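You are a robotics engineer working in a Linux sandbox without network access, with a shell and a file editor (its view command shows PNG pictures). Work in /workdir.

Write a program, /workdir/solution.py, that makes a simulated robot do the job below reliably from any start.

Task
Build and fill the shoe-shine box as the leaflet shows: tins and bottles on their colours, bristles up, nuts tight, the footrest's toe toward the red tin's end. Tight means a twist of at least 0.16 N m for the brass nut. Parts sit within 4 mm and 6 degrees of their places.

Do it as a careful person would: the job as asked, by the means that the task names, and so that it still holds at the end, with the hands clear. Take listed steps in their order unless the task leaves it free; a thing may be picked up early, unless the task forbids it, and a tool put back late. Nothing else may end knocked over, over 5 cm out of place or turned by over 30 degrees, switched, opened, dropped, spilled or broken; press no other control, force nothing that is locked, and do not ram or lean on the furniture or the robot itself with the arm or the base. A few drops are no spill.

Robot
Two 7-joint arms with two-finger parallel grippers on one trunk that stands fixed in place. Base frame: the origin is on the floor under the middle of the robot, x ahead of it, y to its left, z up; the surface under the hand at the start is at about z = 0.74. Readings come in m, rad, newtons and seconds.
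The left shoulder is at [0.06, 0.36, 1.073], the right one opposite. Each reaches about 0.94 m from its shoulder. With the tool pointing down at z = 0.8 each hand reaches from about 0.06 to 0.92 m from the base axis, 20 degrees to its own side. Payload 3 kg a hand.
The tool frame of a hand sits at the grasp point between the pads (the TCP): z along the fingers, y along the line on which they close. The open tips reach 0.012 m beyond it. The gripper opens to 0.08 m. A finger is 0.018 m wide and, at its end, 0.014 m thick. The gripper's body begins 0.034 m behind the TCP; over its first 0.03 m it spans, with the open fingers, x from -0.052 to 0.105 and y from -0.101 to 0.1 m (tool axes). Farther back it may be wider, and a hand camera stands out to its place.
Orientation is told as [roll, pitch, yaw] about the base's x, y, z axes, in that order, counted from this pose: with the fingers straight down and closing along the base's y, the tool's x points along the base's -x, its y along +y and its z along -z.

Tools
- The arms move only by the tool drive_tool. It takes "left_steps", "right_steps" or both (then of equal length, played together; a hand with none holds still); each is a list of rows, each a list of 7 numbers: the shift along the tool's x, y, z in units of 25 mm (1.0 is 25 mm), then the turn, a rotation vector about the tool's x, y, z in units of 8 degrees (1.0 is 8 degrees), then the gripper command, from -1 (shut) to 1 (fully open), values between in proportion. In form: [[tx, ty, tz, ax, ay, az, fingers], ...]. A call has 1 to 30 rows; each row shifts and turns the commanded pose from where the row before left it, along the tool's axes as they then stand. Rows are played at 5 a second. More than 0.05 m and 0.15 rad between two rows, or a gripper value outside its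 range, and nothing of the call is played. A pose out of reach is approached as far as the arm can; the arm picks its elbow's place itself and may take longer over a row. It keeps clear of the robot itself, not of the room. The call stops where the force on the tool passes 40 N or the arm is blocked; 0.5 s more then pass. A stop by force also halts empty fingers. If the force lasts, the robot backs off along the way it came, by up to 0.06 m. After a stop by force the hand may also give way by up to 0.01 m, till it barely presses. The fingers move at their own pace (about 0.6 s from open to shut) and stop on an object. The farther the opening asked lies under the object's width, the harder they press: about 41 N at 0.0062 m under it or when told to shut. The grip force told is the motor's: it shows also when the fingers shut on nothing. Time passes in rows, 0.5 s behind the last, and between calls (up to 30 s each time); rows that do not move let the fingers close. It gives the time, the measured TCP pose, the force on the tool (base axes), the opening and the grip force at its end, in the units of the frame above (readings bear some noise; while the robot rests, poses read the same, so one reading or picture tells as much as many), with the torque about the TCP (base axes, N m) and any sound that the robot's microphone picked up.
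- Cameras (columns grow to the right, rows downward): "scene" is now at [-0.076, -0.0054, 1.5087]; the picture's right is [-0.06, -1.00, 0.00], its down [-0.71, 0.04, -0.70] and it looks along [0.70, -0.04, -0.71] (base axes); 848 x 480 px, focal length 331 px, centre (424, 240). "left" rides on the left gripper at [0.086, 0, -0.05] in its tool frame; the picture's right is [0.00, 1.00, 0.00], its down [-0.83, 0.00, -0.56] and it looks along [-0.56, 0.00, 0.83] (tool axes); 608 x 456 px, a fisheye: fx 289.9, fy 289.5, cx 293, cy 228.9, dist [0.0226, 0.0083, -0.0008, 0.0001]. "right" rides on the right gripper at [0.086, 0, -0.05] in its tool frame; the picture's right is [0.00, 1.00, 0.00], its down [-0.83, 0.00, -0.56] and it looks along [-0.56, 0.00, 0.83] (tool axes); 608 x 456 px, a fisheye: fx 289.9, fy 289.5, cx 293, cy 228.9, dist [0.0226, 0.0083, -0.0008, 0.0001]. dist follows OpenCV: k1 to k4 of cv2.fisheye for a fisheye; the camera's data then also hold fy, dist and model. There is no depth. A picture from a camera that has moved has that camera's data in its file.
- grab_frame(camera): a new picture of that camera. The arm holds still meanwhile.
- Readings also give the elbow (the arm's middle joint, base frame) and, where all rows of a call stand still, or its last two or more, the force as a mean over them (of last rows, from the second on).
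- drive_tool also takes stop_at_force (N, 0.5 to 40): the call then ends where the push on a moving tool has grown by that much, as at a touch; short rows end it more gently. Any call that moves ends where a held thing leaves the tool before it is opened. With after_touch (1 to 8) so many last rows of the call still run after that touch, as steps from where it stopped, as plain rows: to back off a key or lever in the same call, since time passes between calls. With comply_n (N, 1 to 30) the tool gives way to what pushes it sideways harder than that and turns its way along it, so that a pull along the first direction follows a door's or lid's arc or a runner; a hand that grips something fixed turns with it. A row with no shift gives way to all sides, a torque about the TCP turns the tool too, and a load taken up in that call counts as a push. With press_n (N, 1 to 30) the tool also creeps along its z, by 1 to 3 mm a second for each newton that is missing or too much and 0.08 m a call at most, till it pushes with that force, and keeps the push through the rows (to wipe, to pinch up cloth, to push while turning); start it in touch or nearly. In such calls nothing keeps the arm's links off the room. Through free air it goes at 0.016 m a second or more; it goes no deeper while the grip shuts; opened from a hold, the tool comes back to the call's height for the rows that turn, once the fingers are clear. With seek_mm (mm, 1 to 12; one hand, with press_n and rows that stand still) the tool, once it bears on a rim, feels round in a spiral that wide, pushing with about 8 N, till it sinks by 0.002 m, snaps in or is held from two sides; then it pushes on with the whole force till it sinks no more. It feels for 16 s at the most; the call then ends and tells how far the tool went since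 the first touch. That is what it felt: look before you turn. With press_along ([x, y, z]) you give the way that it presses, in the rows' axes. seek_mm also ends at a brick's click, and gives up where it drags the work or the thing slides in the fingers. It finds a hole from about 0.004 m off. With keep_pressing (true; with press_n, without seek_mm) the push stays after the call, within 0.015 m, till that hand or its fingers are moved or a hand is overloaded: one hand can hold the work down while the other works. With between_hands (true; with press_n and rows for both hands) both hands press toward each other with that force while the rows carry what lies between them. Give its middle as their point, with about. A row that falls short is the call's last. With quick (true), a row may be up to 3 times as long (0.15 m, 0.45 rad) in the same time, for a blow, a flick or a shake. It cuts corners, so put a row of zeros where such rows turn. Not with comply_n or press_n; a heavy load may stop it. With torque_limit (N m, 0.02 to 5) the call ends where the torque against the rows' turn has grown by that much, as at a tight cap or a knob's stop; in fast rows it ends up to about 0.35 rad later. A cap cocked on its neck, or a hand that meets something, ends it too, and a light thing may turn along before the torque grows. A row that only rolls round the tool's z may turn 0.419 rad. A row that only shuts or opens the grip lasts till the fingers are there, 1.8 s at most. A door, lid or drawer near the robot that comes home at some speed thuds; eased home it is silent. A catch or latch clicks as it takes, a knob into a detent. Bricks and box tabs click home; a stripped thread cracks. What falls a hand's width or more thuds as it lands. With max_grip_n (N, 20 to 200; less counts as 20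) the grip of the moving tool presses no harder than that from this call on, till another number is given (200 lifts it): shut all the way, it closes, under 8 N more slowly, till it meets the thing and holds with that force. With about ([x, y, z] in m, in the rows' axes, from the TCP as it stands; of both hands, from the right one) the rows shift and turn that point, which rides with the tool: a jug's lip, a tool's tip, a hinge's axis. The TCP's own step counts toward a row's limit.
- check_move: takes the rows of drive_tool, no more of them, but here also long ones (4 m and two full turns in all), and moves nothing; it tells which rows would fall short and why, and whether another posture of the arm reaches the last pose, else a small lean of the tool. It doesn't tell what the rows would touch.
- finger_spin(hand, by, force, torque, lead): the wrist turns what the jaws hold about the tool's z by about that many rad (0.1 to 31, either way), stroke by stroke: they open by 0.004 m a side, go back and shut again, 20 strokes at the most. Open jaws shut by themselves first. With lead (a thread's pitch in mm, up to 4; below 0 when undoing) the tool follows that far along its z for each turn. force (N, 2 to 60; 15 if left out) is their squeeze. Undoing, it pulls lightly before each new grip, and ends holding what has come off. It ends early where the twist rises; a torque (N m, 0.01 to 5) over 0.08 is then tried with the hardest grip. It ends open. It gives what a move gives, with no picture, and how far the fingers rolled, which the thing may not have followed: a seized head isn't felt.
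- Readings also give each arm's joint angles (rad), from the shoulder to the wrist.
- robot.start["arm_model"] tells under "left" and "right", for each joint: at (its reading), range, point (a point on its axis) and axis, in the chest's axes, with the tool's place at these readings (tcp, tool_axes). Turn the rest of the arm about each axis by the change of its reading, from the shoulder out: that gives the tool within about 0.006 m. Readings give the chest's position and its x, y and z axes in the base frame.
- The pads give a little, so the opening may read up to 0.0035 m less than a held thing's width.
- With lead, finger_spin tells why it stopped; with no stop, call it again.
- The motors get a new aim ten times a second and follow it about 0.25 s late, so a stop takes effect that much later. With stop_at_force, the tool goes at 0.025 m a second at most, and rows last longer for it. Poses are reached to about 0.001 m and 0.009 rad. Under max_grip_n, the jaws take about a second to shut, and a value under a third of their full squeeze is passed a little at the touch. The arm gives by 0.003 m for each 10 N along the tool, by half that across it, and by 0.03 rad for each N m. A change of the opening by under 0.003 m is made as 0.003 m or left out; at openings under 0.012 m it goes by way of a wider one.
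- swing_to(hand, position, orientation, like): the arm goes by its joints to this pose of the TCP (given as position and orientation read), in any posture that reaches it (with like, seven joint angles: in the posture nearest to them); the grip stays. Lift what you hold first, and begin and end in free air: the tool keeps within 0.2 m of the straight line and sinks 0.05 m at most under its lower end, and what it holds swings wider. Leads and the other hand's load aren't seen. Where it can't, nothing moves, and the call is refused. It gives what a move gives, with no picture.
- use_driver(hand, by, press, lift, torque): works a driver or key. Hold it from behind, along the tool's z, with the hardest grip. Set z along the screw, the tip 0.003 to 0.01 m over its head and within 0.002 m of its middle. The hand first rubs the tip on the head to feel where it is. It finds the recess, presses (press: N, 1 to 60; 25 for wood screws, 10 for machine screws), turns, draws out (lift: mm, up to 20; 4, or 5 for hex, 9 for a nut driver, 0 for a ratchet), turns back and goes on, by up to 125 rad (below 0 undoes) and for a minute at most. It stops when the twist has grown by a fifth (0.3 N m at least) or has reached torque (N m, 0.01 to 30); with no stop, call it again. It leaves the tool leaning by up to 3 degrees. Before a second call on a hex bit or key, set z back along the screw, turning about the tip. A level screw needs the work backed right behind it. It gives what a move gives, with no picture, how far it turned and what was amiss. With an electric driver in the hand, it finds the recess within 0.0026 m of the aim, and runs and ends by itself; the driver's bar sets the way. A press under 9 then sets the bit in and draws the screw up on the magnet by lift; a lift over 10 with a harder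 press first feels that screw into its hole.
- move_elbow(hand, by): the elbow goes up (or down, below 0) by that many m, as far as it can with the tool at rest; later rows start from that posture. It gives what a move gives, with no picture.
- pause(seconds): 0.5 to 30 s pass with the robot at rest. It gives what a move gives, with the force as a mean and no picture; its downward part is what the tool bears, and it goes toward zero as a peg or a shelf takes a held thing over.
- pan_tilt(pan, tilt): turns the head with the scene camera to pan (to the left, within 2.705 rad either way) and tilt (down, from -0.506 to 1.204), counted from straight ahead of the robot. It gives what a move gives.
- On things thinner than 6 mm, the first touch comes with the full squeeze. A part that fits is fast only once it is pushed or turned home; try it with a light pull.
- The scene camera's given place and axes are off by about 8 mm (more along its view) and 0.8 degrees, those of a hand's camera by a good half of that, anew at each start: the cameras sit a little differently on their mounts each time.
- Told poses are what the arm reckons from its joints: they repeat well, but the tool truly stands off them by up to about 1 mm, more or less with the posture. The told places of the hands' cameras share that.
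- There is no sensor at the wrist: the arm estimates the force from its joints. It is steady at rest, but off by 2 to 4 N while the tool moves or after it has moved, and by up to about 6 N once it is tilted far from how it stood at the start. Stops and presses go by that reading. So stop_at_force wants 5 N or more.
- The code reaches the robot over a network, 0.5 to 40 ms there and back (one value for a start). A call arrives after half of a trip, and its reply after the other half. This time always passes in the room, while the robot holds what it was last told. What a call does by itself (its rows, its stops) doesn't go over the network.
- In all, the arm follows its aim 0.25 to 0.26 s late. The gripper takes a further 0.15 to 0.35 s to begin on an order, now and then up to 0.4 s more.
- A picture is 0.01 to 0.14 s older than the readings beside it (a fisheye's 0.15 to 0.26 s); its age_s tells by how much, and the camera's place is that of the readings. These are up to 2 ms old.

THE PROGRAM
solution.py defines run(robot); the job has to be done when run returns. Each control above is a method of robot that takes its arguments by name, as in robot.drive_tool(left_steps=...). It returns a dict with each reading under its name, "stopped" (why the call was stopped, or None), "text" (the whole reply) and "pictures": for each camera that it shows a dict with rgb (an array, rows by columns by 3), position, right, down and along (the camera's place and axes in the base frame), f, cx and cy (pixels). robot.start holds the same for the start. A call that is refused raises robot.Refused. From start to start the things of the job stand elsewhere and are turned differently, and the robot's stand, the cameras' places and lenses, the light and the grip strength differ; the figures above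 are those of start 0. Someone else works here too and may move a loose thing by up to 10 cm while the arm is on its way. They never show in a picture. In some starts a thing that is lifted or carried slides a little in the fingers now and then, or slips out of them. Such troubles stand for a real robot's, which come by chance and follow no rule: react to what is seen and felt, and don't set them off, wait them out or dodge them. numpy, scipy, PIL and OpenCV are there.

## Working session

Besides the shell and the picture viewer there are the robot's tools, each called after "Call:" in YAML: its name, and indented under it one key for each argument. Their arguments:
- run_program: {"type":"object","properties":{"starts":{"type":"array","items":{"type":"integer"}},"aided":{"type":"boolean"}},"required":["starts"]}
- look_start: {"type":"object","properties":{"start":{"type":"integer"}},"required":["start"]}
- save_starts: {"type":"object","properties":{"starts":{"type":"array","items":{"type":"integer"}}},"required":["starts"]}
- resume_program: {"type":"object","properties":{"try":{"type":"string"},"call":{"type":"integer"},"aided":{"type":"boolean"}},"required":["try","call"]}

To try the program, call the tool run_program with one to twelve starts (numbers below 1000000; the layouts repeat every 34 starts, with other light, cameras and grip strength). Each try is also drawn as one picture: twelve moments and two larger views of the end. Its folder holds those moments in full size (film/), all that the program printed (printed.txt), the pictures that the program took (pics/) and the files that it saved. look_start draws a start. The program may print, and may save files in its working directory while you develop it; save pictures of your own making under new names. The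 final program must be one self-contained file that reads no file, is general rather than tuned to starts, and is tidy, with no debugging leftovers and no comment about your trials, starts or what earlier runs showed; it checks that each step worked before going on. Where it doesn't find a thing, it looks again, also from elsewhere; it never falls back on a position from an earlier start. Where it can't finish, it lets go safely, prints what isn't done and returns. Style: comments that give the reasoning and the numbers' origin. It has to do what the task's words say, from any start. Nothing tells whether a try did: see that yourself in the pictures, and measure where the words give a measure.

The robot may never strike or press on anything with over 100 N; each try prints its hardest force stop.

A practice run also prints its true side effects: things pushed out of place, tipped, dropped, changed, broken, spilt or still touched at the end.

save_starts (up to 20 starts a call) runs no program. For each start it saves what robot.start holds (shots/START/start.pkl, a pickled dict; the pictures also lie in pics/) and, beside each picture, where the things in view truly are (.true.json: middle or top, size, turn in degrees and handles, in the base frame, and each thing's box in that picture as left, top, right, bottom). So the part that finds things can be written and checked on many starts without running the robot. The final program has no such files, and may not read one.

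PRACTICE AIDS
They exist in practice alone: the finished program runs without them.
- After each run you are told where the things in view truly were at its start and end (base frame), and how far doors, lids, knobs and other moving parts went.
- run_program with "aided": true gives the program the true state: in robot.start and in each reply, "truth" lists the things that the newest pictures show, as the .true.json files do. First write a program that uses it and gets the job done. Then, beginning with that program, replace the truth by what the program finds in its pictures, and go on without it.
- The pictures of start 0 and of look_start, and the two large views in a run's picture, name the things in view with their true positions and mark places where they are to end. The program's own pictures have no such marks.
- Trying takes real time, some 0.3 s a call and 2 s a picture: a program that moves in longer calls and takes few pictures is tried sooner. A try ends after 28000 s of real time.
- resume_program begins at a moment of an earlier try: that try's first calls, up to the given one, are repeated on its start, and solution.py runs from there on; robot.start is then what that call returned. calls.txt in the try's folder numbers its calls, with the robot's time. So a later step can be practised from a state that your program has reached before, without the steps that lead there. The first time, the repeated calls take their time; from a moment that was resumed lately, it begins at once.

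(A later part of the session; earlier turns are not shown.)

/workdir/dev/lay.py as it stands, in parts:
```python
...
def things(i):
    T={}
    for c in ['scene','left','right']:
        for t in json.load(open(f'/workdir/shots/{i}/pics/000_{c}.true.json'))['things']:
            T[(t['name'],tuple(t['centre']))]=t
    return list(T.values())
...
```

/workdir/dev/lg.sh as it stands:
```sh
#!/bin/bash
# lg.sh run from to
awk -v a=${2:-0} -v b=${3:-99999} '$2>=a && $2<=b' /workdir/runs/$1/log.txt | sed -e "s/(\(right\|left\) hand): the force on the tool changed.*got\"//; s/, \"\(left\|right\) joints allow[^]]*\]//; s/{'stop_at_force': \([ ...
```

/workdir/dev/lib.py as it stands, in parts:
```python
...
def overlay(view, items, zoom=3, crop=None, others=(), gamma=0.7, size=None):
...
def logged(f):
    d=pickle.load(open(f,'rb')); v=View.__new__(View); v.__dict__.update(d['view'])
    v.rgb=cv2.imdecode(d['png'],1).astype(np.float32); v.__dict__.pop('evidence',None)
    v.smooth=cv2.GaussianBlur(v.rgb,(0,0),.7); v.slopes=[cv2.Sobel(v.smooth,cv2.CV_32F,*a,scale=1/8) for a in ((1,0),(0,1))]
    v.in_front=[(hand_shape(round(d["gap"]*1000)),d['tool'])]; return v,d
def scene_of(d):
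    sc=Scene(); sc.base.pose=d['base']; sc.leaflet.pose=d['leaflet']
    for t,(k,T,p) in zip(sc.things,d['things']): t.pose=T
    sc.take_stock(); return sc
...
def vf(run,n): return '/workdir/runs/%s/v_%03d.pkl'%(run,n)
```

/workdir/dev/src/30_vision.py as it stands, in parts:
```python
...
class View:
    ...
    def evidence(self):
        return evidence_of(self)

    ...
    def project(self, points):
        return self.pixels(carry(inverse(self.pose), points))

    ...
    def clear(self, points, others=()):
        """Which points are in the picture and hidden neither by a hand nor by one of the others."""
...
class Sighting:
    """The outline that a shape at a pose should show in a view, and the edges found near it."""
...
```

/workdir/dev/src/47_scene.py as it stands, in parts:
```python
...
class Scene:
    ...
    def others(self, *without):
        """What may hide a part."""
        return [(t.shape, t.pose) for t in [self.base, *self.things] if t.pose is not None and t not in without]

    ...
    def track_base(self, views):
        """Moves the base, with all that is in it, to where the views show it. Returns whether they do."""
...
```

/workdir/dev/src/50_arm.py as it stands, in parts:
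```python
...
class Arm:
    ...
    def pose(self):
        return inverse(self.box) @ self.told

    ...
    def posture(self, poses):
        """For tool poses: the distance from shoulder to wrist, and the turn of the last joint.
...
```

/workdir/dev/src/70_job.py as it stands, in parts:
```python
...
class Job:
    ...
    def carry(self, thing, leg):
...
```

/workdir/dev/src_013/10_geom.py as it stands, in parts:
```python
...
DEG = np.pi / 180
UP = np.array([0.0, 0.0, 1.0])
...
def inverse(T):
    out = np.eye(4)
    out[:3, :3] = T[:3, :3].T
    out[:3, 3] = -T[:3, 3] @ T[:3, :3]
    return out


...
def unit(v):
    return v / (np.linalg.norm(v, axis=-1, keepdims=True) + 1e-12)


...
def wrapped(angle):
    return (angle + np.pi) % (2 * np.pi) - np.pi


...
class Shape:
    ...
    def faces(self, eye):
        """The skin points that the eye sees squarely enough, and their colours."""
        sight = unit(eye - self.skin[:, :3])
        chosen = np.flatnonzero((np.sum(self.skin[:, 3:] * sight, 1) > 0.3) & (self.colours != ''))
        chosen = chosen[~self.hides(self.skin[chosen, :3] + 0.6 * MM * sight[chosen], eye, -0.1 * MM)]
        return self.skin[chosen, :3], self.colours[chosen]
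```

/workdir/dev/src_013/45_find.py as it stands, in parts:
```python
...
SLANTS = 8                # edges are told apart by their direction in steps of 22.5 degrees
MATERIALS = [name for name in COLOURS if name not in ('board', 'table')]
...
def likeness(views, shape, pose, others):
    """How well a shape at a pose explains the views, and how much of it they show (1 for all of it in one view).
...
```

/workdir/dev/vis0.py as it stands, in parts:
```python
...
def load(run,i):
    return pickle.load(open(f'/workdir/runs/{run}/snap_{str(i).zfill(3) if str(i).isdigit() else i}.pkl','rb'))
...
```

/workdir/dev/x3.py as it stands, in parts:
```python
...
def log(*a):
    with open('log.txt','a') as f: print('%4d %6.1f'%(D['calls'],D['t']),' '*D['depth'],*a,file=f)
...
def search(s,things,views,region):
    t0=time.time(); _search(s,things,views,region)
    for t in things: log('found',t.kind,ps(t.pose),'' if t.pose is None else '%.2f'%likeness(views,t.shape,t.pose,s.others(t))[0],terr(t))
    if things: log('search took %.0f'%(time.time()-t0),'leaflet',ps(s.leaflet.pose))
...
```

```bash
cd /workdir/dev; grep -rn "check_move\|would fall\|falls short\|fall short" ../runs/00*/printed.txt | cut -c1-600 | head; cat > t29.py <<'E'
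from lib import *
import re
s=pickle.load(open('/workdir/shots/0/start.pkl','rb'))
class R: start=s
rows=[]
for run in sorted(glob.glob('/workdir/runs/01[34]_*')):
    for line in open(run+'/log.txt'):
        m=re.search(r'look (\d+) (\w+) gap \S+ q7 (\S+)',line)
        if m:
            d=pickle.load(open(run+'/v_%03d.pkl'%int(m[1]),'rb'))
            a=Arm(R,m[2]); a.box=d['box']
            st,tw=a.posture(d['tool'])
            rows.append((os.path.basename(run),int(m[1]),m[2],float(m[3]),tw/DEG,st,np.arccos(-d['tool'][2,2])/DEG,a.box@d['tool']))
pickle.dump(rows,open('q7.pkl','wb'))
for side in ('left','right'):
    r=[x for x in rows if x[2]==side]
    sg=1 if side=='left' else -1
    e=np.array([x[3]-sg*x[4] for x in r]); print(side,len(e),np.percentile(abs(e),[50,80,90,95,99]))
    for x,k in zip(r,e):
        if abs(k)>14: print(x[:4],'%.0f st %.3f lean %.0f'%(sg*x[4],x[5],x[6]))
E
python3 t29.py | head -120
```

```text
../runs/005_start0/printed.txt:59:{'stopped': None, 'text': 'right hand would fall short: row 1 (row 1: the arm is stretched; short by 0.142 m and 0.0 rad; no clear posture reaches the last pose from here)', 'right hand would fall short': 'row 1 (row 1: the arm is stretched; short by 0.142 m and 0.0 rad; no clear posture reaches the last pose from here)', 'pictures': {}}
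left 356 [16.215 37.99  45.778 60.486 73.803]
('013_start0', 101, 'left', -51.0) -17 st 0.492 lean 30
('013_start0', 103, 'left', 63.0) 45 st 0.368 lean 15
('013_start0', 104, 'left', -129.0) -148 st 0.517 lean 30
('013_start0', 113, 'left', -158.0) -173 st 0.657 lean 30
('013_start0', 115, 'left', 78.0) 61 st 0.383 lean 15
('013_start0', 149, 'left', -50.0) -17 st 0.493 lean 30
('013_start0', 151, 'left', 79.0) 62 st 0.383 lean 15
('013_start0', 155, 'left', -158.0) -173 st 0.659 lean 30
('013_start0', 181, 'left', -98.0) -115 st 0.649 lean 15
('013_start0', 183, 'left', -31.0) -48 st 0.459 lean 15
('013_start0', 185, 'left', -140.0) -159 st 0.510 lean 15
('013_start0', 186, 'left', -66.0) -90 st 0.644 lean 15
('013_start0', 187, 'left', 43.0) 15 st 0.562 lean 15
('013_start0', 188, 'left', -146.0) -173 st 0.660 lean 30
('013_start0', 189, 'left', -32.0) -62 st 0.582 lean 15
('013_start0', 190, 'left', 79.0) 47 st 0.498 lean 15
('013_start0', 191, 'left', -51.0) -88 st 0.602 lean 25
('013_start0', 192, 'left', -51.0) -88 st 0.601 lean 24
('013_start0', 193, 'left', -51.0) -88 st 0.603 lean 24
('013_start0', 194, 'left', -52.0) -89 st 0.603 lean 24
('013_start0', 195, 'left', -52.0) -89 st 0.604 lean 23
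('013_start0', 196, 'left', -53.0) -90 st 0.603 lean 23
('013_start0', 197, 'left', -54.0) -90 st 0.603 lean 23
('013_start0', 198, 'left', -58.0) -93 st 0.607 lean 21
('013_start0', 199, 'left', -61.0) -96 st 0.609 lean 20
('013_start0', 205, 'left', -86.0) -115 st 0.646 lean 15
('013_start0', 206, 'left', 32.0) -16 st 0.490 lean 30
('013_start0', 207, 'left', -19.0) -63 st 0.454 lean 15
('013_start0', 208, 'left', 92.0) 45 st 0.368 lean 15
('013_start0', 209, 'left', -76.0) -112 st 0.613 lean 30
('013_start0', 216, 'left', -60.0) -90 st 0.640 lean 15
('013_start0', 217, 'left', 62.0) 31 st 0.634 lean 15
('013_start0', 218, 'left', -29.0) -68 st 0.530 lean 30
('013_start0', 219, 'left', -6.0) -48 st 0.455 lean 15
('013_start0', 220, 'left', -92.0) -134 st 0.542 lean 30
('013_start0', 221, 'left', 94.0) 45 st 0.302 lean 15
('013_start0', 230, 'left', -34.0) -71 st 0.544 lean 15
('013_start0', 231, 'left', -18.0) -63 st 0.455 lean 15
('013_start0', 232, 'left', 93.0) 45 st 0.370 lean 15
('013_start0', 233, 'left', -103.0) -147 st 0.520 lean 30
('013_start0', 234, 'left', -111.0) -147 st 0.586 lean 11
('013_start0', 262, 'left', -87.0) -115 st 0.646 lean 15
('013_start0', 263, 'left', 31.0) -17 st 0.492 lean 30
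('013_start0', 264, 'left', -19.0) -64 st 0.454 lean 15
('013_start0', 265, 'left', 91.0) 45 st 0.369 lean 15
('013_start0', 266, 'left', -103.0) -148 st 0.517 lean 30
('013_start0', 273, 'left', -60.0) -90 st 0.643 lean 15
('013_start0', 274, 'left', 61.0) 31 st 0.636 lean 15
('013_start0', 275, 'left', -29.0) -68 st 0.533 lean 30
('013_start0', 276, 'left', -6.0) -48 st 0.458 lean 15
('013_start0', 277, 'left', 104.0) 62 st 0.382 lean 15
('013_start0', 278, 'left', -116.0) -159 st 0.508 lean 15
('013_start0', 287, 'left', -39.0) -71 st 0.545 lean 15
('013_start0', 288, 'left', -21.0) -63 st 0.454 lean 15
('013_start0', 289, 'left', 87.0) 45 st 0.370 lean 15
('013_start0', 290, 'left', -105.0) -147 st 0.519 lean 30
('013_start0', 291, 'left', -85.0) -124 st 0.573 lean 16
('013_start0', 292, 'left', -86.0) -124 st 0.572 lean 16
('013_start0', 293, 'left', 22.0) -19 st 0.546 lean 11
('013_start0', 294, 'left', 13.0) -26 st 0.560 lean 12
('013_start0', 295, 'left', 12.0) -27 st 0.560 lean 12
('013_start0', 296, 'left', 8.0) -30 st 0.562 lean 12
('013_start0', 297, 'left', -19.0) -56 st 0.585 lean 9
('013_start0', 298, 'left', -25.0) -62 st 0.589 lean 9
('013_start0', 299, 'left', -36.0) -72 st 0.596 lean 9
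('013_start0', 300, 'left', -36.0) -72 st 0.595 lean 9
('013_start0', 301, 'left', -36.0) -72 st 0.595 lean 9
('013_start0', 302, 'left', -37.0) -72 st 0.595 lean 9
('013_start0', 303, 'left', -40.0) -75 st 0.596 lean 9
('013_start0', 304, 'left', -86.0) -118 st 0.627 lean 4
('013_start0', 305, 'left', 17.0) -24 st 0.539 lean 16
('013_start0', 306, 'left', -60.0) -92 st 0.625 lean 16
('013_start0', 307, 'left', -15.0) -47 st 0.630 lean 15
('013_start0', 313, 'left', -87.0) -115 st 0.647 lean 15
('013_start0', 314, 'left', 31.0) -17 st 0.493 lean 30
('013_start0', 315, 'left', -19.0) -64 st 0.454 lean 15
('013_start0', 316, 'left', 92.0) 45 st 0.369 lean 15
('013_start0', 317, 'left', -76.0) -112 st 0.612 lean 30
('013_start0', 324, 'left', -60.0) -90 st 0.642 lean 15
('013_start0', 325, 'left', 83.0) 45 st 0.562 lean 15
('013_start0', 326, 'left', -29.0) -68 st 0.534 lean 30
('013_start0', 327, 'left', -6.0) -49 st 0.458 lean 15
('013_start0', 328, 'left', 103.0) 62 st 0.383 lean 15
('013_start0', 329, 'left', -116.0) -158 st 0.509 lean 15
('013_start1', 4, 'left', -59.0) -73 st 0.552 lean 10
('014_start40', 15, 'left', -53.0) -28 st 0.480 lean 30
('014_start40', 17, 'left', -53.0) -28 st 0.480 lean 30
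('014_start40', 20, 'left', -65.0) -39 st 0.518 lean 30
('014_start40', 22, 'left', -65.0) -39 st 0.518 lean 30
('014_start40', 28, 'left', -80.0) -41 st 0.410 lean 30
('014_start40', 30, 'left', -80.0) -42 st 0.410 lean 30
('014_start40', 33, 'left', -47.0) 27 st 0.479 lean 45
('014_start40', 35, 'left', -47.0) 27 st 0.479 lean 45
('014_start40', 38, 'left', -24.0) -3 st 0.499 lean 30
('014_start40', 40, 'left', -24.0) -3 st 0.499 lean 30
('014_start40', 43, 'left', -66.0) -41 st 0.500 lean 30
('014_start40', 45, 'left', -66.0) -41 st 0.500 lean 30
('014_start40', 48, 'left', -54.0) 11 st 0.402 lean 45
('014_start40', 50, 'left', -54.0) 11 st 0.402 lean 45
('014_start40', 53, 'left', -55.0) 21 st 0.456 lean 44
('014_start40', 55, 'left', -55.0) 21 st 0.456 lean 44
('014_start40', 57, 'left', -55.0) 21 st 0.456 lean 44
('014_start40', 60, 'left', -33.0) 19 st 0.517 lean 45
('014_start40', 62, 'left', -33.0) 19 st 0.518 lean 45
('014_start40', 64, 'left', -33.0) 19 st 0.518 lean 45
('014_start40', 74, 'left', -76.0) -61 st 0.654 lean 30
('014_start40', 76, 'left', -76.0) -61 st 0.654 lean 30
('014_start40', 78, 'left', -76.0) -61 st 0.654 lean 30
('014_start40', 88, 'left', 0.0) 28 st 0.407 lean 44
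('014_start40', 90, 'left', 0.0) 28 st 0.408 lean 44
('014_start40', 92, 'left', 0.0) 28 st 0.408 lean 44
('014_start40', 95, 'left', -47.0) -23 st 0.562 lean 30
('014_start40', 97, 'left', -47.0) -23 st 0.562 lean 30
('014_start40', 132, 'left', -126.0) -108 st 0.661 lean 15
('014_start40', 133, 'left', -39.0) -3 st 0.543 lean 30
('014_start40', 138, 'left', -78.0) -92 st 0.534 lean 15
('014_start40', 139, 'left', -64.0) -35 st 0.340 lean 15
('014_start40', 144, 'left', 10.0) 36 st 0.600 lean 15
('014_start40', 145, 'left', -134.0) -105 st 0.609 lean 30Traceback (most recent call last):
  File "/workdir/dev/t29.py", line 20, in <module>
    if abs(k)>14: print(x[:4],'%.0f st %.3f lean %.0f'%(sg*x[4],x[5],x[6]))
                  ~~~~~^^^^^^^^^^^^^^^^^^^^^^^^^^^^^^^^^^^^^^^^^^^^^^^^^^^^
BrokenPipeError: [Errno 32] Broken pipe
```

```bash
cd /workdir/dev; cat > t30.py <<'E'
from lib import *
rows=pickle.load(open('q7.pkl','rb'))
def model(T,sg,n=6):
    S=np.array([.06,.36*sg,1.073]); x,z=T[:3,0],T[:3,2]
    out=T[:3,3]-.207*z-S; side=unit(out-z*(out@z))
    for _ in range(n):
        w=out-.088*side; d=np.linalg.norm(w); u=w/d
        b=np.arccos(np.clip((d*d+.3928**2-.3266**2)/(2*d*.3928),-1,1))+12.1*DEG
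        down=unit(-UP+u*u[2]); a5=u*np.cos(b)+down*np.sin(b)
        side=unit(a5-z*(a5@z))
    tw=np.arctan2(np.cross(side,x)@z,-side@x); mid=-45*DEG*sg
    return sg*(mid+wrapped(tw-mid))/DEG,d,np.arccos(a5@z)/DEG
def swivel(T,sg,q7):
    S=np.array([.06,.36*sg,1.073]); x,y,z=T[:3,0],T[:3,1],T[:3,2]
    tw=sg*q7*DEG; side=-x*np.cos(tw)+y*np.sin(tw)
    assert abs(wrapped(np.arctan2(np.cross(side,x)@z,-side@x)-tw))<1e-6
    w=T[:3,3]-.207*z-S-.088*side; d=np.linalg.norm(w); u=w/d
    b=np.arccos(np.clip((d*d+.3928**2-.3266**2)/(2*d*.3928),-1,1))+12.1*DEG
    down=unit(-UP+u*u[2]); lat=np.cross(u,down); n=np.cross(side,z)
    ph=np.arange(-100,100,.5)*DEG
    a5=u*np.cos(b)+np.sin(b)*(down*np.cos(ph)[:,None]+lat*np.sin(ph)[:,None])
    return ph[np.argmin(abs(a5@n))]/DEG
if __name__=='__main__':
  for run in sorted({r[0] for r in rows}):
    for side in ('left','right'):
        sg=1 if side=='left' else -1
        r=[x for x in rows if x[2]==side and x[0]==run]
        e=np.array([x[3]-model(x[7],sg)[0] for x in r]); e0=np.array([x[3]-sg*x[4] for x in r]); sw=np.array([swivel(x[7],sg,x[3]) for x in r])
        print(run,side,len(e),'new',np.percentile(abs(e),[50,90,100]).round(),'old',np.percentile(abs(e0),[50,90,100]).round(),'swivel',np.percentile(sw,[0,10,50,90,100]).round())
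  for x in rows:
    if x[0]=='014_start61' and x[2]=='right' and x[1]>60: print(x[1],x[3],np.round(model(x[7],-1),2),'%.0f'%(-x[4]/DEG),swivel(x[7],-1,x[3]).round(),'lean %.0f'%x[6],x[7][:3,3])
E
python3 t30.py
```

```text
Traceback (most recent call last):
  File "/workdir/dev/t30.py", line 28, in <module>
    e=np.array([x[3]-model(x[7],sg)[0] for x in r]); e0=np.array([x[3]-sg*x[4] for x in r]); sw=np.array([swivel(x[7],sg,x[3]) for x in r])
                                                                                                          ~~~~~~^^^^^^^^^^^^^^
  File "/workdir/dev/t30.py", line 16, in swivel
    assert abs(wrapped(np.arctan2(np.cross(side,x)@z,-side@x)-tw))<1e-6
           ^^^^^^^^^^^^^^^^^^^^^^^^^^^^^^^^^^^^^^^^^^^^^^^^^^^^^^^^^^^^
AssertionError
```

```bash
cd /workdir/dev; sed -i 's/side=-x\*np.cos(tw)+y\*np.sin(tw)/side=-x*np.cos(tw)-y*np.sin(tw)/' t30.py; python3 t30.py
```

```text
013_start0 left 115 new [24. 37. 82.] old [33. 44. 49.] swivel [-98. -88. -56.   2.  13.]
013_start0 right 220 new [18. 38. 58.] old [24. 40. 79.] swivel [-23.   0.  35.  81.  99.]
013_start1 left 23 new [ 8. 14. 16.] old [ 7. 12. 14.] swivel [-19. -18. -10.  -4.  -2.]
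013_start1 right 46 new [3. 8. 9.] old [ 6. 10. 20.] swivel [-4. -1.  4. 13. 18.]
013_start22 left 26 new [ 5.  9. 13.] old [ 4.  8. 13.] swivel [-18. -15.  -8.   2.   9.]
013_start22 right 62 new [10. 35. 90.] old [16. 41. 51.] swivel [-98. -71.  -2.  14.  48.]
013_start6 left 4 new [2. 3. 3.] old [4. 8. 9.] swivel [-6. -5. -1.  3.  4.]
013_start6 right 107 new [ 6.  9. 15.] old [ 6. 10. 15.] swivel [-14.   0.  10.  13.  28.]
014_start40 left 52 new [ 5. 30. 60.] old [24. 65. 76.] swivel [-63. -25.  -2.  19.  46.]
014_start40 right 156 new [ 6. 12. 42.] old [  9.  22. 142.] swivel [-92. -11.   4.  15.  36.]
014_start46 left 48 new [ 6. 44. 50.] old [14. 59. 65.] swivel [-58. -33.  -3.  45.  88.]
014_start46 right 74 new [  6.  42. 165.] old [ 10.  42. 100.] swivel [-36.  -2.  10.  79.  96.]
014_start49 left 45 new [ 6. 27. 56.] old [15. 48. 70.] swivel [-52. -24.  -6.  -2.  26.]
014_start49 right 67 new [ 5. 16. 45.] old [  6.  25. 136.] swivel [-28. -20.   4.  12.  22.]
014_start61 left 43 new [ 4. 23. 50.] old [19. 59. 66.] swivel [-94. -38.  -4.  -2.  16.]
014_start61 right 77 new [  6. 153. 176.] old [ 10. 143. 156.] swivel [-22. -11.   2.  67.  76.]
61 -68.0 [-72.42   0.54  38.19] -4393 4.0 lean 4 [ 0.684 -0.345  0.825]
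62 5.0 [ 7.15  0.51 36.69] 449 -2.0 lean 5 [ 0.632 -0.28   0.799]
64 6.0 [ 7.44  0.52 41.38] 476 -2.0 lean 6 [ 0.637 -0.28   0.831]
66 -37.0 [-38.03   0.58  59.21] -2611 2.0 lean 15 [ 0.669 -0.234  0.886]
67 55.0 [60.42  0.49 37.37] 2560 -5.0 lean 15 [ 0.643 -0.261  0.896]
68 -107.0 [-113.16    0.67   92.  ] -6357 14.0 lean 30 [ 0.697 -0.262  0.884]
69 -56.0 [-9.67  0.44 20.32] -8920 34.0 lean 45 [ 0.572 -0.279  0.811]
70 38.0 [-136.55    0.5    16.94] -2528 76.0 lean 45 [ 0.668 -0.282  0.85 ]
72 39.0 [-137.32    0.46   18.27] -2609 72.0 lean 44 [ 0.628 -0.303  0.867]
74 5.0 [-67.95   0.47  20.06] -2444 64.0 lean 20 [ 0.655 -0.293  0.875]
75 3.0 [-28.76   0.67  36.79] -1328 66.0 lean 20 [ 0.798 -0.002  0.855]
77 5.0 [-29.55   0.66  38.08] -1344 68.0 lean 19 [ 0.783 -0.016  0.894]
79 -20.0 [-44.46   0.67  56.82] -2541 66.0 lean 0 [0.592 0.18  0.842]
80 -43.0 [-71.04   0.65  51.6 ] -4064 68.0 lean 0 [ 0.756 -0.119  0.827]
82 -43.0 [-71.28   0.65  49.7 ] -4070 68.0 lean 0 [ 0.755 -0.119  0.809]
84 -44.0 [-71.16   0.65  53.94] -4067 62.0 lean 0 [ 0.755 -0.119  0.861]
86 -25.0 [-57.54   0.66  46.98] -2985 70.0 lean 10 [0.639 0.14  0.846]
87 -60.0 [-81.27   0.7   63.39] -4433 70.0 lean 10 [ 0.832 -0.15   0.859]
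89 -61.0 [-82.3    0.7   61.43] -4479 67.0 lean 10 [ 0.831 -0.151  0.841]
91 -60.0 [-82.98   0.7   62.36] -4510 72.0 lean 10 [ 0.83  -0.162  0.865]
95 72.0 [-53.8    0.44   6.83] 3228 -4.0 lean 45 [ 0.518 -0.12   0.954]
97 72.0 [-53.77   0.44   6.83] 3228 -4.0 lean 45 [ 0.518 -0.12   0.954]
99 72.0 [-53.58   0.44   6.82] 3226 -4.0 lean 45 [ 0.518 -0.12   0.954]
100 119.0 [ 7.14  0.54 12.83] 1256 -16.0 lean 38 [ 0.584 -0.062  0.941]
101 114.0 [-43.39   0.54  11.09] -2010 -11.0 lean 35 [0.63  0.012 0.96 ]
102 114.0 [-38.91   0.54   9.85] -2350 -11.0 lean 35 [0.632 0.022 0.958]
103 113.0 [-38.32   0.53   9.26] -2484 -12.0 lean 35 [0.632 0.026 0.959]
106 120.0 [-40.09   0.43   9.52] -1618 -11.0 lean 30 [ 0.588 -0.082  0.981]
108 120.0 [-40.11   0.43   9.52] -1618 -11.0 lean 30 [ 0.589 -0.082  0.981]
110 120.0 [-40.06   0.43   9.52] -1618 -11.0 lean 30 [ 0.588 -0.082  0.981]
113 119.0 [-40.12   0.4   10.45] -1548 -10.0 lean 31 [ 0.568 -0.109  1.002]
115 120.0 [-32.82   0.41   9.72] -1334 -12.0 lean 31 [ 0.568 -0.102  1.   ]
117 120.0 [-32.84   0.41   9.69] -1344 -12.0 lean 31 [ 0.568 -0.101  1.   ]
119 120.0 [-32.54   0.41   9.68] -1334 -12.0 lean 31 [ 0.568 -0.101  1.   ]
120 119.0 [-29.79   0.4   10.08] -1219 -12.0 lean 33 [ 0.557 -0.109  1.018]
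```

```bash
cd /workdir/dev; cp -r src src_014; W=150 ./lg.sh 014_start40 1150 1800 | grep -v " look \| base " | head -120
```

```text
 505 1174.3 * finger_spin {'stopped': None, 'fingers rolled': 18.151, 'strokes': 7} [-0.4, 0.0, 0.3] 0.0415
 507 1238.3 * finger_spin {'stopped': None, 'fingers rolled': 15.708, 'strokes': 6} [-1.1, -0.3, 0.8] 0.0415
 510 1277.8 * finger_spin {'stopped': 'TWIST', 'fingers rolled': 4.014, 'strokes': 4} [-1.1, 0.5, -1.3] 0.0417
 512 1327.2 * finger_spin {'stopped': 'TWIST', 'fingers rolled': 3.211, 'strokes': 6} [-1.2, 0.2, -1.0] 0.0406
 515 1346.2 * finger_spin {'stopped': 'TWIST', 'fingers rolled': 0.925, 'strokes': 2} [-0.4, -0.1, -0.5] 0.0396
 521 1350.6 refit nut P 0.55 d[-0.4 -0.3 0.6] a0.2 err[-0.5 0.1 -0.7] T0 Y0.0
 521 1350.6 review [30.8 -314.8 3.4] 0.0700 0.1900
 532 1378.6 refit footrest 0.50 d[0.8 1.3 -0.4] a0.9 err[0.7 -0.5 -0. ] T58 Y-92.0
 532 1378.6 carry footrest right c6.1 g[-33. 0. 40.] l-0 place
 535 1387.6 refit footrest 0.70 d[0.5 -0.1 1.1] a1.8 err[1.2 -0.6 1. ] T58 Y-92.0
 539 1394.6 set_down right [0.8 1.5 123.9] t0.0 y-90.3 P:footrest
 540 1400.4 side 0.2s [79.2 193.7 290.2] t135.0 y22.2
 546 1410.3 refit end board P 0.48 d[1.2 -0.2 -0.4] a0.3 err[-0.6 -0.4 -0.7] T0 Y180.0
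 546 1410.3 refit end board P 0.65 d[-0. -0.4 -0.4] a0.3 err[0.6 -0. -0.6] T0 Y0.0
 546 1410.3 refit bridge P 0.64 d[0.2 0.1 -0.4] a0.4 err[-0.4 0. -0.6] T0 Y-90.0
 546 1410.3 hold footrest 2 0.43 [-0.1 0.5 1.1] [-0.3 -0.5 0.1] before err[-0.1 -0.8 0.7] after err[1. -0.1 -0.3] T1 Y-90.0
 546 1410.3 lower right [0.6 1. 124.3] t0.0 y-90.2 0.0120
 552 1417.4 refit end board P 0.53 d[0.4 -0.1 -0.2] a0.2 err[-0.2 -0.4 -0.8] T0 Y180.0
 552 1417.4 refit end board P 0.60 d[-0.3 0.2 0.1] a0.2 err[0.2 0.2 -0.5] T0 Y0.0
 552 1417.4 refit bridge P 0.69 d[-0.1 0.3 0. ] a0.1 err[0.5 0.4 -0.5] T0 Y-90.0
 552 1417.4 hold footrest 2 0.44 [-0.6 0.2 0.3] [-0.1 0.6 -0.1] before err[0.4 0.1 -0.7] after err[0.7 0.3 -0.6] T1 Y-90.0
 553 1420.4 -> -0.0000
 560 1427.1 refit footrest P 0.65 d[-0.4 0.4 0.2] a1.2 err[0.8 0.6 -0.6] T0 Y-90.0
 560 1427.1 review [0.4 0.1 60.2] 0.1600 0.3000
 571 1456.4 found brown tin - 
 571 1456.4 search took 3 leaflet [173.1 -127.5 -21.2] t0.1 y2.6
 571 1456.4 hunt brown tin 0.2700
 571 1456.4 review [-36. 0.8 0. ] 0.1450 0.2700
 581 1481.3 found brown tin - 
 581 1481.3 search took 3 leaflet [173.1 -127.5 -21.2] t0.1 y2.6
 581 1481.3 review [-130. 0. -14.] 0.1450 0.2700
 591 1507.1 found brown tin - 
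 591 1507.1 search took 3 leaflet [173.1 -127.5 -21.2] t0.1 y2.6
 591 1507.1 review [130. 0. -14.] 0.1450 0.2700
 600 1531.3 found brown tin - 
 600 1531.3 search took 2 leaflet [173.1 -127.5 -21.2] t0.1 y2.6
 600 1531.3 review [-130. 240. -14.] 0.1450 0.2700
 609 1555.6 found brown tin - 
 609 1555.6 search took 2 leaflet [173.1 -127.5 -21.2] t0.1 y2.6
 609 1555.6 review [-130. -240. -14.] 0.1450 0.2700
 619 1578.4 found brown tin - 
 619 1578.4 search took 2 leaflet [173.1 -127.5 -21.2] t0.1 y2.6
 619 1578.4 review [130. 240. -14.] 0.1450 0.2700
 630 1611.0 found brown tin - 
 630 1611.0 search took 2 leaflet [173.1 -127.5 -21.2] t0.1 y2.6
 630 1611.0 review [130. -240. -14.] 0.1450 0.2700
 640 1640.3 found brown tin - 
 640 1640.3 search took 2 leaflet [173.1 -127.5 -21.2] t0.1 y2.6
 640 1640.3 review [-130. 480. -14.] 0.1450 0.2700
 652 1675.0 found brown tin - 
 652 1675.0 search took 2 leaflet [173.1 -127.5 -21.2] t0.1 y2.6
 652 1675.0 review [-130. -480. -14.] 0.1450 0.2700
 663 1699.4 found brown tin - 
 663 1699.4 search took 2 leaflet [173.1 -127.5 -21.2] t0.1 y2.6
 663 1699.4 review [130. 480. -14.] 0.1450 0.2700
 673 1727.6 found brown tin - 
 673 1727.6 search took 1 leaflet [173.1 -127.5 -21.2] t0.1 y2.6
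 673 1727.6 review [130. -480. -14.] 0.1450 0.2700
 683 1754.8 found brown tin - 
 683 1754.8 search took 2 leaflet [173.1 -127.5 -21.2] t0.1 y2.6
 683 1754.8 hunt brown tin 0.2200
 683 1754.8 review [-36. 0.8 0. ] 0.1450 0.2200
 694 1781.5 found brown tin - 
 694 1781.5 search took 3 leaflet [173.1 -127.5 -21.2] t0.1 y2.6
 694 1781.5 review [-130. 0. -14.] 0.1450 0.2200
```

```bash
cd /workdir/dev; for r in 40 46 49; do echo == $r; W=140 ./lg.sh 014_start$r | grep "finger_spin\|TROUBLE\|END\|SEEK\|heard\|review\|recover\|hunt" | head -32; done; W=140 ./lg.sh 014_start40 1420 1460 | grep look
```

```text
== 40
 93 187.6 review [-36.1 0.6 11.8] 0.1000 0.2100
 461 906.4 * finger_spin {'stopped': None, 'fingers rolled': 9.774, 'strokes': 6} [-2.0, -1.0, 0.0] 0.0411
 464 974.8 * finger_spin {'stopped': None, 'fingers rolled': 18.675, 'strokes': 7} [0.3, 0.1, 0.0] 0.0415
 470 1038.5 * finger_spin {'stopped': 'TWIST', 'fingers rolled': 9.495, 'strokes': 6} [0.3, -0.3, 0.1] 0.0394
 478 1062.5 * finger_spin {'stopped': 'TWIST', 'fingers rolled': 0.628, 'strokes': 2} [-0.9, -1.4, -0.3] 0.0396
 505 1174.3 * finger_spin {'stopped': None, 'fingers rolled': 18.151, 'strokes': 7} [-0.4, 0.0, 0.3] 0.0415
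 507 1238.3 * finger_spin {'stopped': None, 'fingers rolled': 15.708, 'strokes': 6} [-1.1, -0.3, 0.8] 0.0415
 510 1277.8 * finger_spin {'stopped': 'TWIST', 'fingers rolled': 4.014, 'strokes': 4} [-1.1, 0.5, -1.3] 0.0417
 512 1327.2 * finger_spin {'stopped': 'TWIST', 'fingers rolled': 3.211, 'strokes': 6} [-1.2, 0.2, -1.0] 0.0406
 515 1346.2 * finger_spin {'stopped': 'TWIST', 'fingers rolled': 0.925, 'strokes': 2} [-0.4, -0.1, -0.5] 0.0396
 521 1350.6 review [30.8 -314.8 3.4] 0.0700 0.1900
 560 1427.1 review [0.4 0.1 60.2] 0.1600 0.3000
 571 1456.4 hunt brown tin 0.2700
 571 1456.4 review [-36. 0.8 0. ] 0.1450 0.2700
 581 1481.3 review [-130. 0. -14.] 0.1450 0.2700
 591 1507.1 review [130. 0. -14.] 0.1450 0.2700
 600 1531.3 review [-130. 240. -14.] 0.1450 0.2700
 609 1555.6 review [-130. -240. -14.] 0.1450 0.2700
 619 1578.4 review [130. 240. -14.] 0.1450 0.2700
 630 1611.0 review [130. -240. -14.] 0.1450 0.2700
 640 1640.3 review [-130. 480. -14.] 0.1450 0.2700
 652 1675.0 review [-130. -480. -14.] 0.1450 0.2700
 663 1699.4 review [130. 480. -14.] 0.1450 0.2700
 673 1727.6 review [130. -480. -14.] 0.1450 0.2700
 683 1754.8 hunt brown tin 0.2200
 683 1754.8 review [-36. 0.8 0. ] 0.1450 0.2200
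 694 1781.5 review [-130. 0. -14.] 0.1450 0.2200
 703 1803.0 review [130. 0. -14.] 0.1450 0.2200
 713 1832.2 review [0. 0.3 60.5] 0.1600 0.3000
 722 1856.9 hunt brown tin 0.2200
 722 1856.9 review [-37.8 1. 0. ] 0.1450 0.2200
 732 1883.3 review [-130. 0. -14.] 0.1450 0.2200
== 46
 153 300.7 * drive_tool SEEK {'stopped': 'stopped in row 5 (right hand): it sank and bears again, or is held from two sides', 'the right too
 219 413.0 review [171.2 -169.9 9.9] 0.0700 0.1900
 258 506.2 review [-114.6 -202. 0.3] 0.0700 0.1900
 513 1035.6 * finger_spin {'stopped': None, 'fingers rolled': 17.453, 'strokes': 7} [0.4, -0.2, -0.6] 0.0404
 517 1100.8 * finger_spin {'stopped': None, 'fingers rolled': 15.882, 'strokes': 6} [-1.5, 0.0, 0.2] 0.0394
 519 1138.6 * finger_spin {'stopped': 'TWIST', 'fingers rolled': 4.468, 'strokes': 4} [-1.9, -1.8, 0.3] 0.0396
 522 1175.1 * finger_spin {'stopped': 'TWIST', 'fingers rolled': 2.548, 'strokes': 5} [-0.6, -1.0, 0.5] 0.0398
 525 1189.7 * finger_spin {'stopped': 'TWIST', 'fingers rolled': 0.017, 'strokes': 2} [-1.9, 0.2, 0.7] 0.0399
 555 1304.3 * finger_spin {'stopped': None, 'fingers rolled': 18.675, 'strokes': 7} [0.3, -0.5, 0.4] 0.0415
 557 1367.6 * finger_spin {'stopped': None, 'fingers rolled': 15.708, 'strokes': 6} [-0.6, -0.1, 0.3] 0.0414
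 559 1403.6 * finger_spin {'stopped': 'TWIST', 'fingers rolled': 3.211, 'strokes': 4} [-0.8, -2.0, 0.2] 0.0414
 561 1417.2 * finger_spin {'stopped': 'TWIST', 'fingers rolled': 0.035, 'strokes': 2} [0.3, 0.3, -0.8] 0.0394
 599 1478.6 review [0.6 -0.4 59.8] 0.1600 0.3000
 610 1509.0 END [('white bottle', 4)] []
== 49
 482 944.8 * finger_spin {'stopped': None, 'fingers rolled': 18.5, 'strokes': 7} [-0.1, -0.5, 1.1] 0.041
 484 1007.1 * finger_spin {'stopped': None, 'fingers rolled': 15.533, 'strokes': 6} [-0.6, 0.7, 1.6] 0.0413
 489 1048.1 * finger_spin {'stopped': 'TWIST', 'fingers rolled': 4.014, 'strokes': 4} [0.3, 1.0, 1.3] 0.0397
 497 1096.3 * finger_spin {'stopped': 'TWIST', 'fingers rolled': 4.625, 'strokes': 5} [0.2, 0.4, 1.6] 0.0406
 499 1112.0 * finger_spin {'stopped': 'TWIST', 'fingers rolled': 0.559, 'strokes': 2} [0.6, 0.6, 1.6] 0.0406
 528 1228.7 * finger_spin {'stopped': None, 'fingers rolled': 17.802, 'strokes': 7} [-0.2, 0.5, 0.2] 0.0403
 530 1291.4 * finger_spin {'stopped': None, 'fingers rolled': 15.708, 'strokes': 6} [-0.9, 0.6, 2.1] 0.0394
 538 1336.7 * finger_spin {'stopped': 'TWIST', 'fingers rolled': 4.451, 'strokes': 4} [-1.2, -0.1, 1.9] 0.0397
 540 1353.8 * finger_spin {'stopped': 'TWIST', 'fingers rolled': 0.908, 'strokes': 2} [-1.0, 0.5, 1.5] 0.0397
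 576 1413.4 review [0.4 -0.2 59.9] 0.1600 0.3000
 587 1444.3 END [('brush', 2)] []
 558 1425.8 look 111 right gap 12.6 q7 68 miss 0.8 0.3
 560 1427.1 look 112 left gap 79.7 q7 -124 miss 1.7 0.2
 565 1442.7 look 113 right gap 79.7 q7 -61 miss 0.6 0.2
 568 1448.8 look 114 right gap 79.7 q7 63 miss 1.1 0.3
 571 1456.4 look 115 right gap 79.7 q7 -112 miss 1.2 0.3
```

```bash
cd /workdir/dev; export OMP_NUM_THREADS=1 OPENBLAS_NUM_THREADS=1; cat > t31.py <<'E'
from lib import *
run='014_start40'; vs=[logged(vf(run,n)) for n in (113,114,115)]
sc=scene_of(vs[0][1]); views=[v for v,d in vs]; sc.track_base(views)
for t in sc.things:
    print(t.kind,np.round(likeness(views,t.shape,t.pose,sc.others(t)),2),[np.round(likeness([v],t.shape,t.pose,sc.others(t)),2) for v in views])
t=sc.things[1]
ims=[overlay(v,[(t.shape,t.pose)],others=sc.others(t),size=(400,330),crop=(*(v.project(t.centre)-70),*(v.project(t.centre)+70))) for v in views]
cv2.imwrite('/workdir/pics/a.png',np.hstack(ims)[...,::-1])
E
python3 t31.py
```

```text
black tin [0.38 1.7 ] [array([0.37, 0.6 ]), array([0.39, 1.  ]), array([-0.02,  0.1 ])]
brown tin [0.01 1.53] [array([0.07, 0.4 ]), array([-0.01,  1.  ]), array([-0.01,  0.13])]
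red tin [0.11 1.77] [array([0.06, 0.61]), array([0.15, 1.  ]), array([-0.01,  0.16])]
white bottle [0.51 1.69] [array([0.57, 0.83]), array([0.04, 0.26]), array([0.54, 0.6 ])]
blue bottle [0.46 1.83] [array([0.56, 0.68]), array([0.09, 0.24]), array([0.42, 0.91])]
dauber [0.5  1.58] [array([0.43, 0.31]), array([0.03, 0.26]), array([0.59, 1.  ])]
brush [0.5  2.06] [array([0.36, 0.56]), array([0.42, 0.5 ]), array([0.54, 1.  ])]
nut [0.47 3.  ] [array([0.39, 1.  ]), array([0.47, 1.  ]), array([0.46, 1.  ])]
nut [0.43 2.55] [array([0.51, 0.55]), array([0.38, 1.  ]), array([0.34, 1.  ])]
footrest [0.64 3.  ] [array([0.61, 1.  ]), array([0.5, 1. ]), array([0.68, 1.  ])]
divider [0.73 1.95] [array([0., 0.]), array([0.59, 0.98]), array([0.8 , 0.98])]
side board [0.48 2.  ] [array([0.5, 1. ]), array([0., 0.]), array([0.42, 1.  ])]
side board [0.66 2.16] [array([0.53, 1.  ]), array([0.71, 1.  ]), array([0.48, 0.16])]
end board [0.49 1.81] [array([0.47, 0.66]), array([0.31, 0.54]), array([0.53, 0.61])]
end board [0.63 1.55] [array([0.59, 0.56]), array([0.49, 0.59]), array([0.63, 0.4 ])]
bridge [0.49 1.29] [array([0.42, 0.29]), array([0.48, 0.59]), array([0.34, 0.41])]
```

View /workdir/pics/a.png

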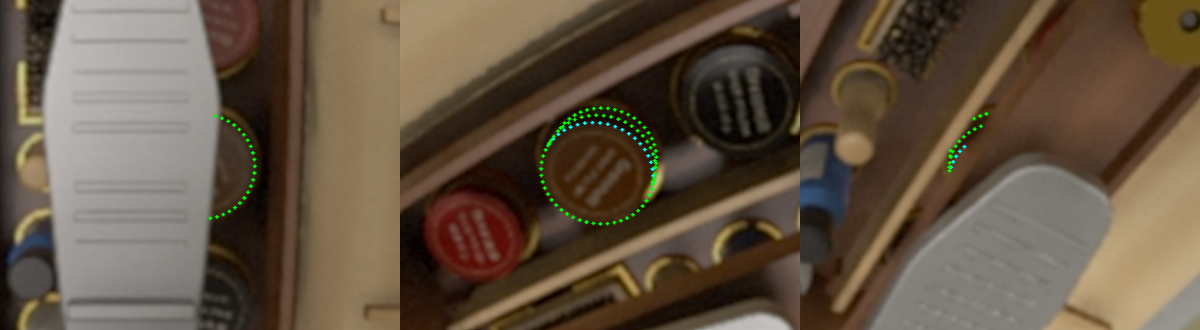

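```bash
cd /workdir/dev; export OMP_NUM_THREADS=1 OPENBLAS_NUM_THREADS=1; cat > t32.py <<'E'
from lib import *
import re
def parts(view,shape,pose,others):
    spots, colours = shape.faces(carry(inverse(pose), view.pose[:3, 3]))
    spots = carry(pose, spots); clear = view.clear(spots, others); s = Sighting(view, shape, pose, others, 3)
    if not(clear.any() and s.weights.sum()>6): return None
    edges = np.average((s.clarity * np.exp(-0.5 * s.offsets ** 2)).max(1), weights=s.weights)
    u, v = np.round(view.project(spots[clear]) / 2).astype(int).T
    colour = view.evidence[[SLANTS + MATERIALS.index(name) for name in colours[clear]], v, u].mean()
    top=colours[clear]!='metal'
    return clear.mean(),edges,colour,np.median((view.smooth[::2,::2]*view.gain)[v[top],u[top]],0).round()
for run in ('014_start40','014_start46','014_start49','014_start61'):
    n=len(glob.glob('/workdir/runs/%s/v_*.pkl'%run)); out={}
    for k in list(range(14,34,3))+list(range(40,min(n,118),9))+[min(n,115)-1]:
        v,d=logged(vf(run,k)); sc=scene_of(d); sc.track_base([v])
        for t in sc.things[1:3]:
            if t.place and (p:=parts(v,t.shape,t.pose,sc.others(t))) and p[0]>.5: out.setdefault(t.kind,[]).append('%d e%.2f c%.2f %s'%(k,p[1],p[2],p[3].astype(int)))
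    for k,w in out.items(): print(run,k,' | '.join(w))
E
python3 t32.py
```

```text
014_start40 red tin 17 e0.38 c-0.05 [113  42  31] | 20 e0.06 c-0.29 [123 101  89] | 23 e0.42 c0.26 [185  77  69] | 32 e0.34 c-0.24 [89 35 28] | 40 e0.41 c-0.19 [84 33 24] | 67 e0.37 c-0.01 [143  48  40] | 76 e0.52 c-0.05 [145  36  27] | 112 e0.39 c-0.28 [79 20 13] | 114 e0.34 c-0.25 [75 14  8]
014_start40 brown tin 23 e0.45 c0.03 [120  76  55] | 29 e0.32 c0.14 [154 120 109] | 40 e0.43 c-0.06 [110  62  31] | 49 e0.28 c0.03 [101  57  33] | 67 e0.38 c-0.19 [101  64  40] | 76 e0.49 c-0.09 [116  63  34] | 85 e0.43 c-0.08 [112  62  33] | 112 e0.37 c-0.35 [53 36 24] | 114 e0.26 c-0.39 [46 23  7]
014_start46 red tin 17 e0.32 c-0.06 [115  45  35] | 20 e0.08 c-0.29 [114  93  79] | 29 e0.27 c-0.17 [114  58  48] | 32 e0.46 c-0.03 [123  44  32] | 58 e0.47 c-0.05 [165  68  56] | 67 e0.43 c0.03 [157  56  44] | 85 e0.44 c0.10 [156  64  60] | 94 e0.51 c-0.09 [173  37  30] | 112 e0.47 c-0.14 [96 26 18]
014_start46 brown tin 26 e0.38 c0.06 [114  76  62] | 32 e0.44 c-0.02 [156  89  49] | 49 e0.45 c-0.20 [62 31 15] | 58 e0.49 c-0.08 [123  83  57] | 67 e0.45 c-0.05 [134  77  43] | 76 e0.43 c-0.07 [120  70  39] | 85 e0.51 c-0.05 [151  78  40] | 94 e0.49 c-0.04 [149  83  48] | 112 e0.44 c-0.36 [58 30 12]
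014_start49 red tin 17 e0.39 c-0.03 [118  43  33] | 20 e0.09 c-0.38 [111  94  78] | 32 e0.41 c-0.07 [94 32 25] | 40 e0.50 c-0.01 [158  65  54] | 67 e0.49 c-0.04 [142  51  40] | 76 e0.50 c-0.05 [142  37  29] | 111 e0.43 c-0.15 [89 22 15]
014_start49 brown tin 23 e0.45 c-0.26 [61 30 13] | 26 e0.54 c0.13 [150 112  91] | 40 e0.44 c-0.10 [98 67 45] | 67 e0.46 c-0.21 [103  62  35] | 76 e0.54 c-0.08 [118  64  34] | 85 e0.63 c-0.06 [117  65  32] | 94 e0.50 c-0.37 [47 25  9] | 111 e0.42 c-0.34 [51 26  9]
014_start61 red tin 17 e0.37 c-0.00 [153  61  48] | 20 e0.50 c0.05 [173  60  49] | 23 e0.44 c0.20 [151  71  66] | 26 e0.31 c-0.18 [128  54  44] | 32 e0.00 c-0.37 [138 122 106] | 49 e0.43 c-0.12 [141  69  57] | 58 e0.58 c-0.02 [199  52  41] | 67 e0.48 c0.03 [167  58  48] | 76 e0.42 c-0.06 [163  69  57] | 85 e0.42 c0.03 [170  63  50] | 112 e0.47 c-0.02 [108  41  34]
014_start61 brown tin 26 e0.36 c-0.12 [107  67  41] | 32 e0.10 c-0.15 [113  96  78] | 40 e0.50 c-0.11 [81 43 21] | 49 e0.48 c-0.08 [116  81  56] | 58 e0.43 c-0.01 [164  91  48] | 67 e0.45 c-0.13 [124  72  38] | 76 e0.39 c-0.08 [110  73  48] | 85 e0.46 c-0.05 [135  80  47] | 94 e0.43 c-0.12 [116  70  40] | 112 e0.48 c-0.07 [86 52 31]
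```

```bash
cd /workdir/dev; cat > t33.py <<'E'
from lib import *
from t30 import swivel
rows=pickle.load(open('q7.pkl','rb'))
def model(T,sg,share):
    S=np.array([.06,.36*sg,1.073]); x,z=T[:3,0],T[:3,2]
    out=T[:3,3]-.207*z-S; w=out-.088*unit(out-z*(out@z)); d=np.linalg.norm(w)
    dip=np.arccos(np.clip((d*d+.3928**2-.3266**2)/(2*d*.3928),-1,1))+12.1*DEG-np.arcsin(w[2]/d)
    lev=unit(w*(1,1,0)); f=lev*np.cos(dip)-UP*np.sin(dip); p=np.arcsin(z@(-lev*np.sin(dip)-UP*np.cos(dip)))
    g=share*f+(1-share)*unit(out); side=g-z*(g@z)
    tw=np.arctan2(np.cross(side,x)@z,-side@x); mid=-45*DEG*sg
    return sg*(mid+wrapped(tw-mid))/DEG,p/DEG,np.arcsin(z@np.cross(UP,lev))/DEG
good=[x for x in rows if x[0] in('013_start1','013_start6','014_start40','014_start46','014_start49') or (x[0]=='014_start61' and x[1]<69)]
for share in (0,.5,.7,.85,1):
    M=np.array([[x[3],*model(x[7],1 if x[2]=='left' else -1,share)] for x in good]); e=abs(M[:,0]-M[:,1])
    print(share,[(lo,int(((M[:,2]>lo)&(M[:,2]<=hi)).sum()),np.percentile(e[(M[:,2]>lo)&(M[:,2]<=hi)],[50,90,100]).round().tolist()) for lo,hi in ((-90,0),(0,12),(12,25),(25,90))])
for run in ('014_start46','014_start49'):
  print(run,' '.join('%d%s:p%.0f,l%.0f,s%.0f'%(x[1],x[2][0],*model(x[7],1 if x[2]=='left' else -1,1)[1:],swivel(x[7],1 if x[2]=='left' else -1,x[3])) for x in rows if x[0]==run and x[1]%2))
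E
python3 t33.py
```

```text
0 [(-90, 41, [65.0, 136.0, 142.0]), (0, 37, [34.0, 42.0, 49.0]), (12, 56, [21.0, 34.0, 45.0]), (25, 556, [7.0, 18.0, 42.0])]
0.5 [(-90, 41, [38.0, 111.0, 123.0]), (0, 37, [19.0, 24.0, 30.0]), (12, 56, [13.0, 31.0, 44.0]), (25, 556, [6.0, 14.0, 42.0])]
0.7 [(-90, 41, [12.0, 74.0, 200.0]), (0, 37, [7.0, 33.0, 36.0]), (12, 56, [7.0, 31.0, 51.0]), (25, 556, [5.0, 13.0, 45.0])]
0.85 [(-90, 41, [15.0, 184.0, 227.0]), (0, 37, [12.0, 49.0, 53.0]), (12, 56, [4.0, 32.0, 59.0]), (25, 556, [5.0, 13.0, 50.0])]
1 [(-90, 41, [33.0, 189.0, 234.0]), (0, 37, [29.0, 74.0, 76.0]), (12, 56, [15.0, 34.0, 71.0]), (25, 556, [5.0, 14.0, 56.0])]
014_start46 1l:p45,l0,s-2 3l:p89,l0,s-2 5r:p32,l-0,s2 7r:p87,l-0,s2 9r:p69,l-1,s-2 11r:p63,l-0,s-4 13r:p38,l0,s1 15l:p14,l-13,s-4 17l:p14,l-13,s-4 19r:p43,l-0,s6 21r:p47,l-1,s6 23r:p27,l-0,s-4 25l:p13,l-19,s-0 27l:p13,l-19,s-0 29r:p48,l10,s16 31r:p48,l10,s18 33r:p51,l10,s17 35r:p30,l-0,s-2 37l:p-12,l0,s-1 39l:p-12,l1,s-1 41r:p52,l2,s10 43r:p55,l2,s10 45r:p45,l-1,s20 47r:p23,l14,s25 49r:p15,l-1,s0 51r:p18,l-0,s1 53r:p54,l-11,s4 55r:p88,l1,s16 57r:p27,l-37,s80 59r:p30,l-38,s18 61r:p50,l0,s96 63l:p-10,l-20,s7 65l:p-10,l-20,s-6 67l:p-10,l-20,s-6 69r:p60,l10,s78 71r:p60,l10,s76 73r:p62,l10,s72 75l:p37,l-10,s-2 77r:p-27,l6,s-36 79r:p-27,l6,s-36 81r:p-27,l6,s-36 83r:p19,l-3,s92 85r:p18,l-3,s88 87r:p18,l-3,s90 89l:p72,l-0,s22 91r:p51,l30,s79 93r:p51,l30,s79 95r:p51,l30,s79 97r:p60,l-1,s64 99r:p58,l-0,s64 101r:p62,l-1,s62 103r:p30,l-0,s53 105l:p3,l-13,s-18 107l:p3,l-13,s-18 109r:p70,l0,s14 111r:p74,l-0,s10 113r:p44,l0,s18 115l:p28,l-43,s-58 117l:p28,l-43,s-58 119l:p28,l-43,s-58 121r:p51,l-13,s0
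014_start49 1l:p44,l0,s-6 3l:p90,l-0,s-8 5r:p33,l0,s2 7r:p89,l0,s2 9r:p70,l-1,s-2 11r:p63,l0,s-6 13r:p38,l0,s-2 15l:p14,l-13,s-6 17l:p14,l-13,s-6 19r:p44,l0,s6 21r:p49,l-1,s6 23r:p27,l0,s2 25l:p13,l-18,s-2 27l:p13,l-18,s-2 29r:p31,l-30,s-4 31r:p36,l0,s4 33l:p-7,l-18,s-14 35l:p-7,l-18,s-14 37r:p42,l-24,s3 39r:p45,l-25,s4 41r:p52,l4,s4 43l:p48,l-29,s-8 45l:p48,l-29,s-8 47r:p40,l6,s9 49r:p42,l5,s7 51r:p62,l-7,s10 53l:p-11,l-20,s-6 55l:p-11,l-20,s-6 57l:p-11,l-20,s-6 59r:p60,l10,s16 61r:p60,l10,s16 63r:p61,l10,s15 65l:p38,l-10,s-5 67r:p-27,l6,s0 69r:p-27,l6,s0 71r:p-27,l6,s0 73r:p20,l-3,s-8 75r:p18,l-3,s-8 77r:p18,l-3,s-8 79l:p73,l0,s19 81r:p51,l30,s-20 83r:p51,l30,s-20 85r:p51,l30,s-20 87r:p61,l-0,s-27 89r:p59,l-0,s-25 91r:p63,l-0,s-22 93r:p33,l-0,s-28 95l:p14,l-22,s-46 97l:p14,l-22,s-46 99r:p71,l-0,s10 101r:p74,l-0,s12 103r:p48,l-0,s7 105l:p31,l-17,s-24 107l:p31,l-17,s-24 109l:p31,l-17,s-24 111r:p51,l-13,s2
```

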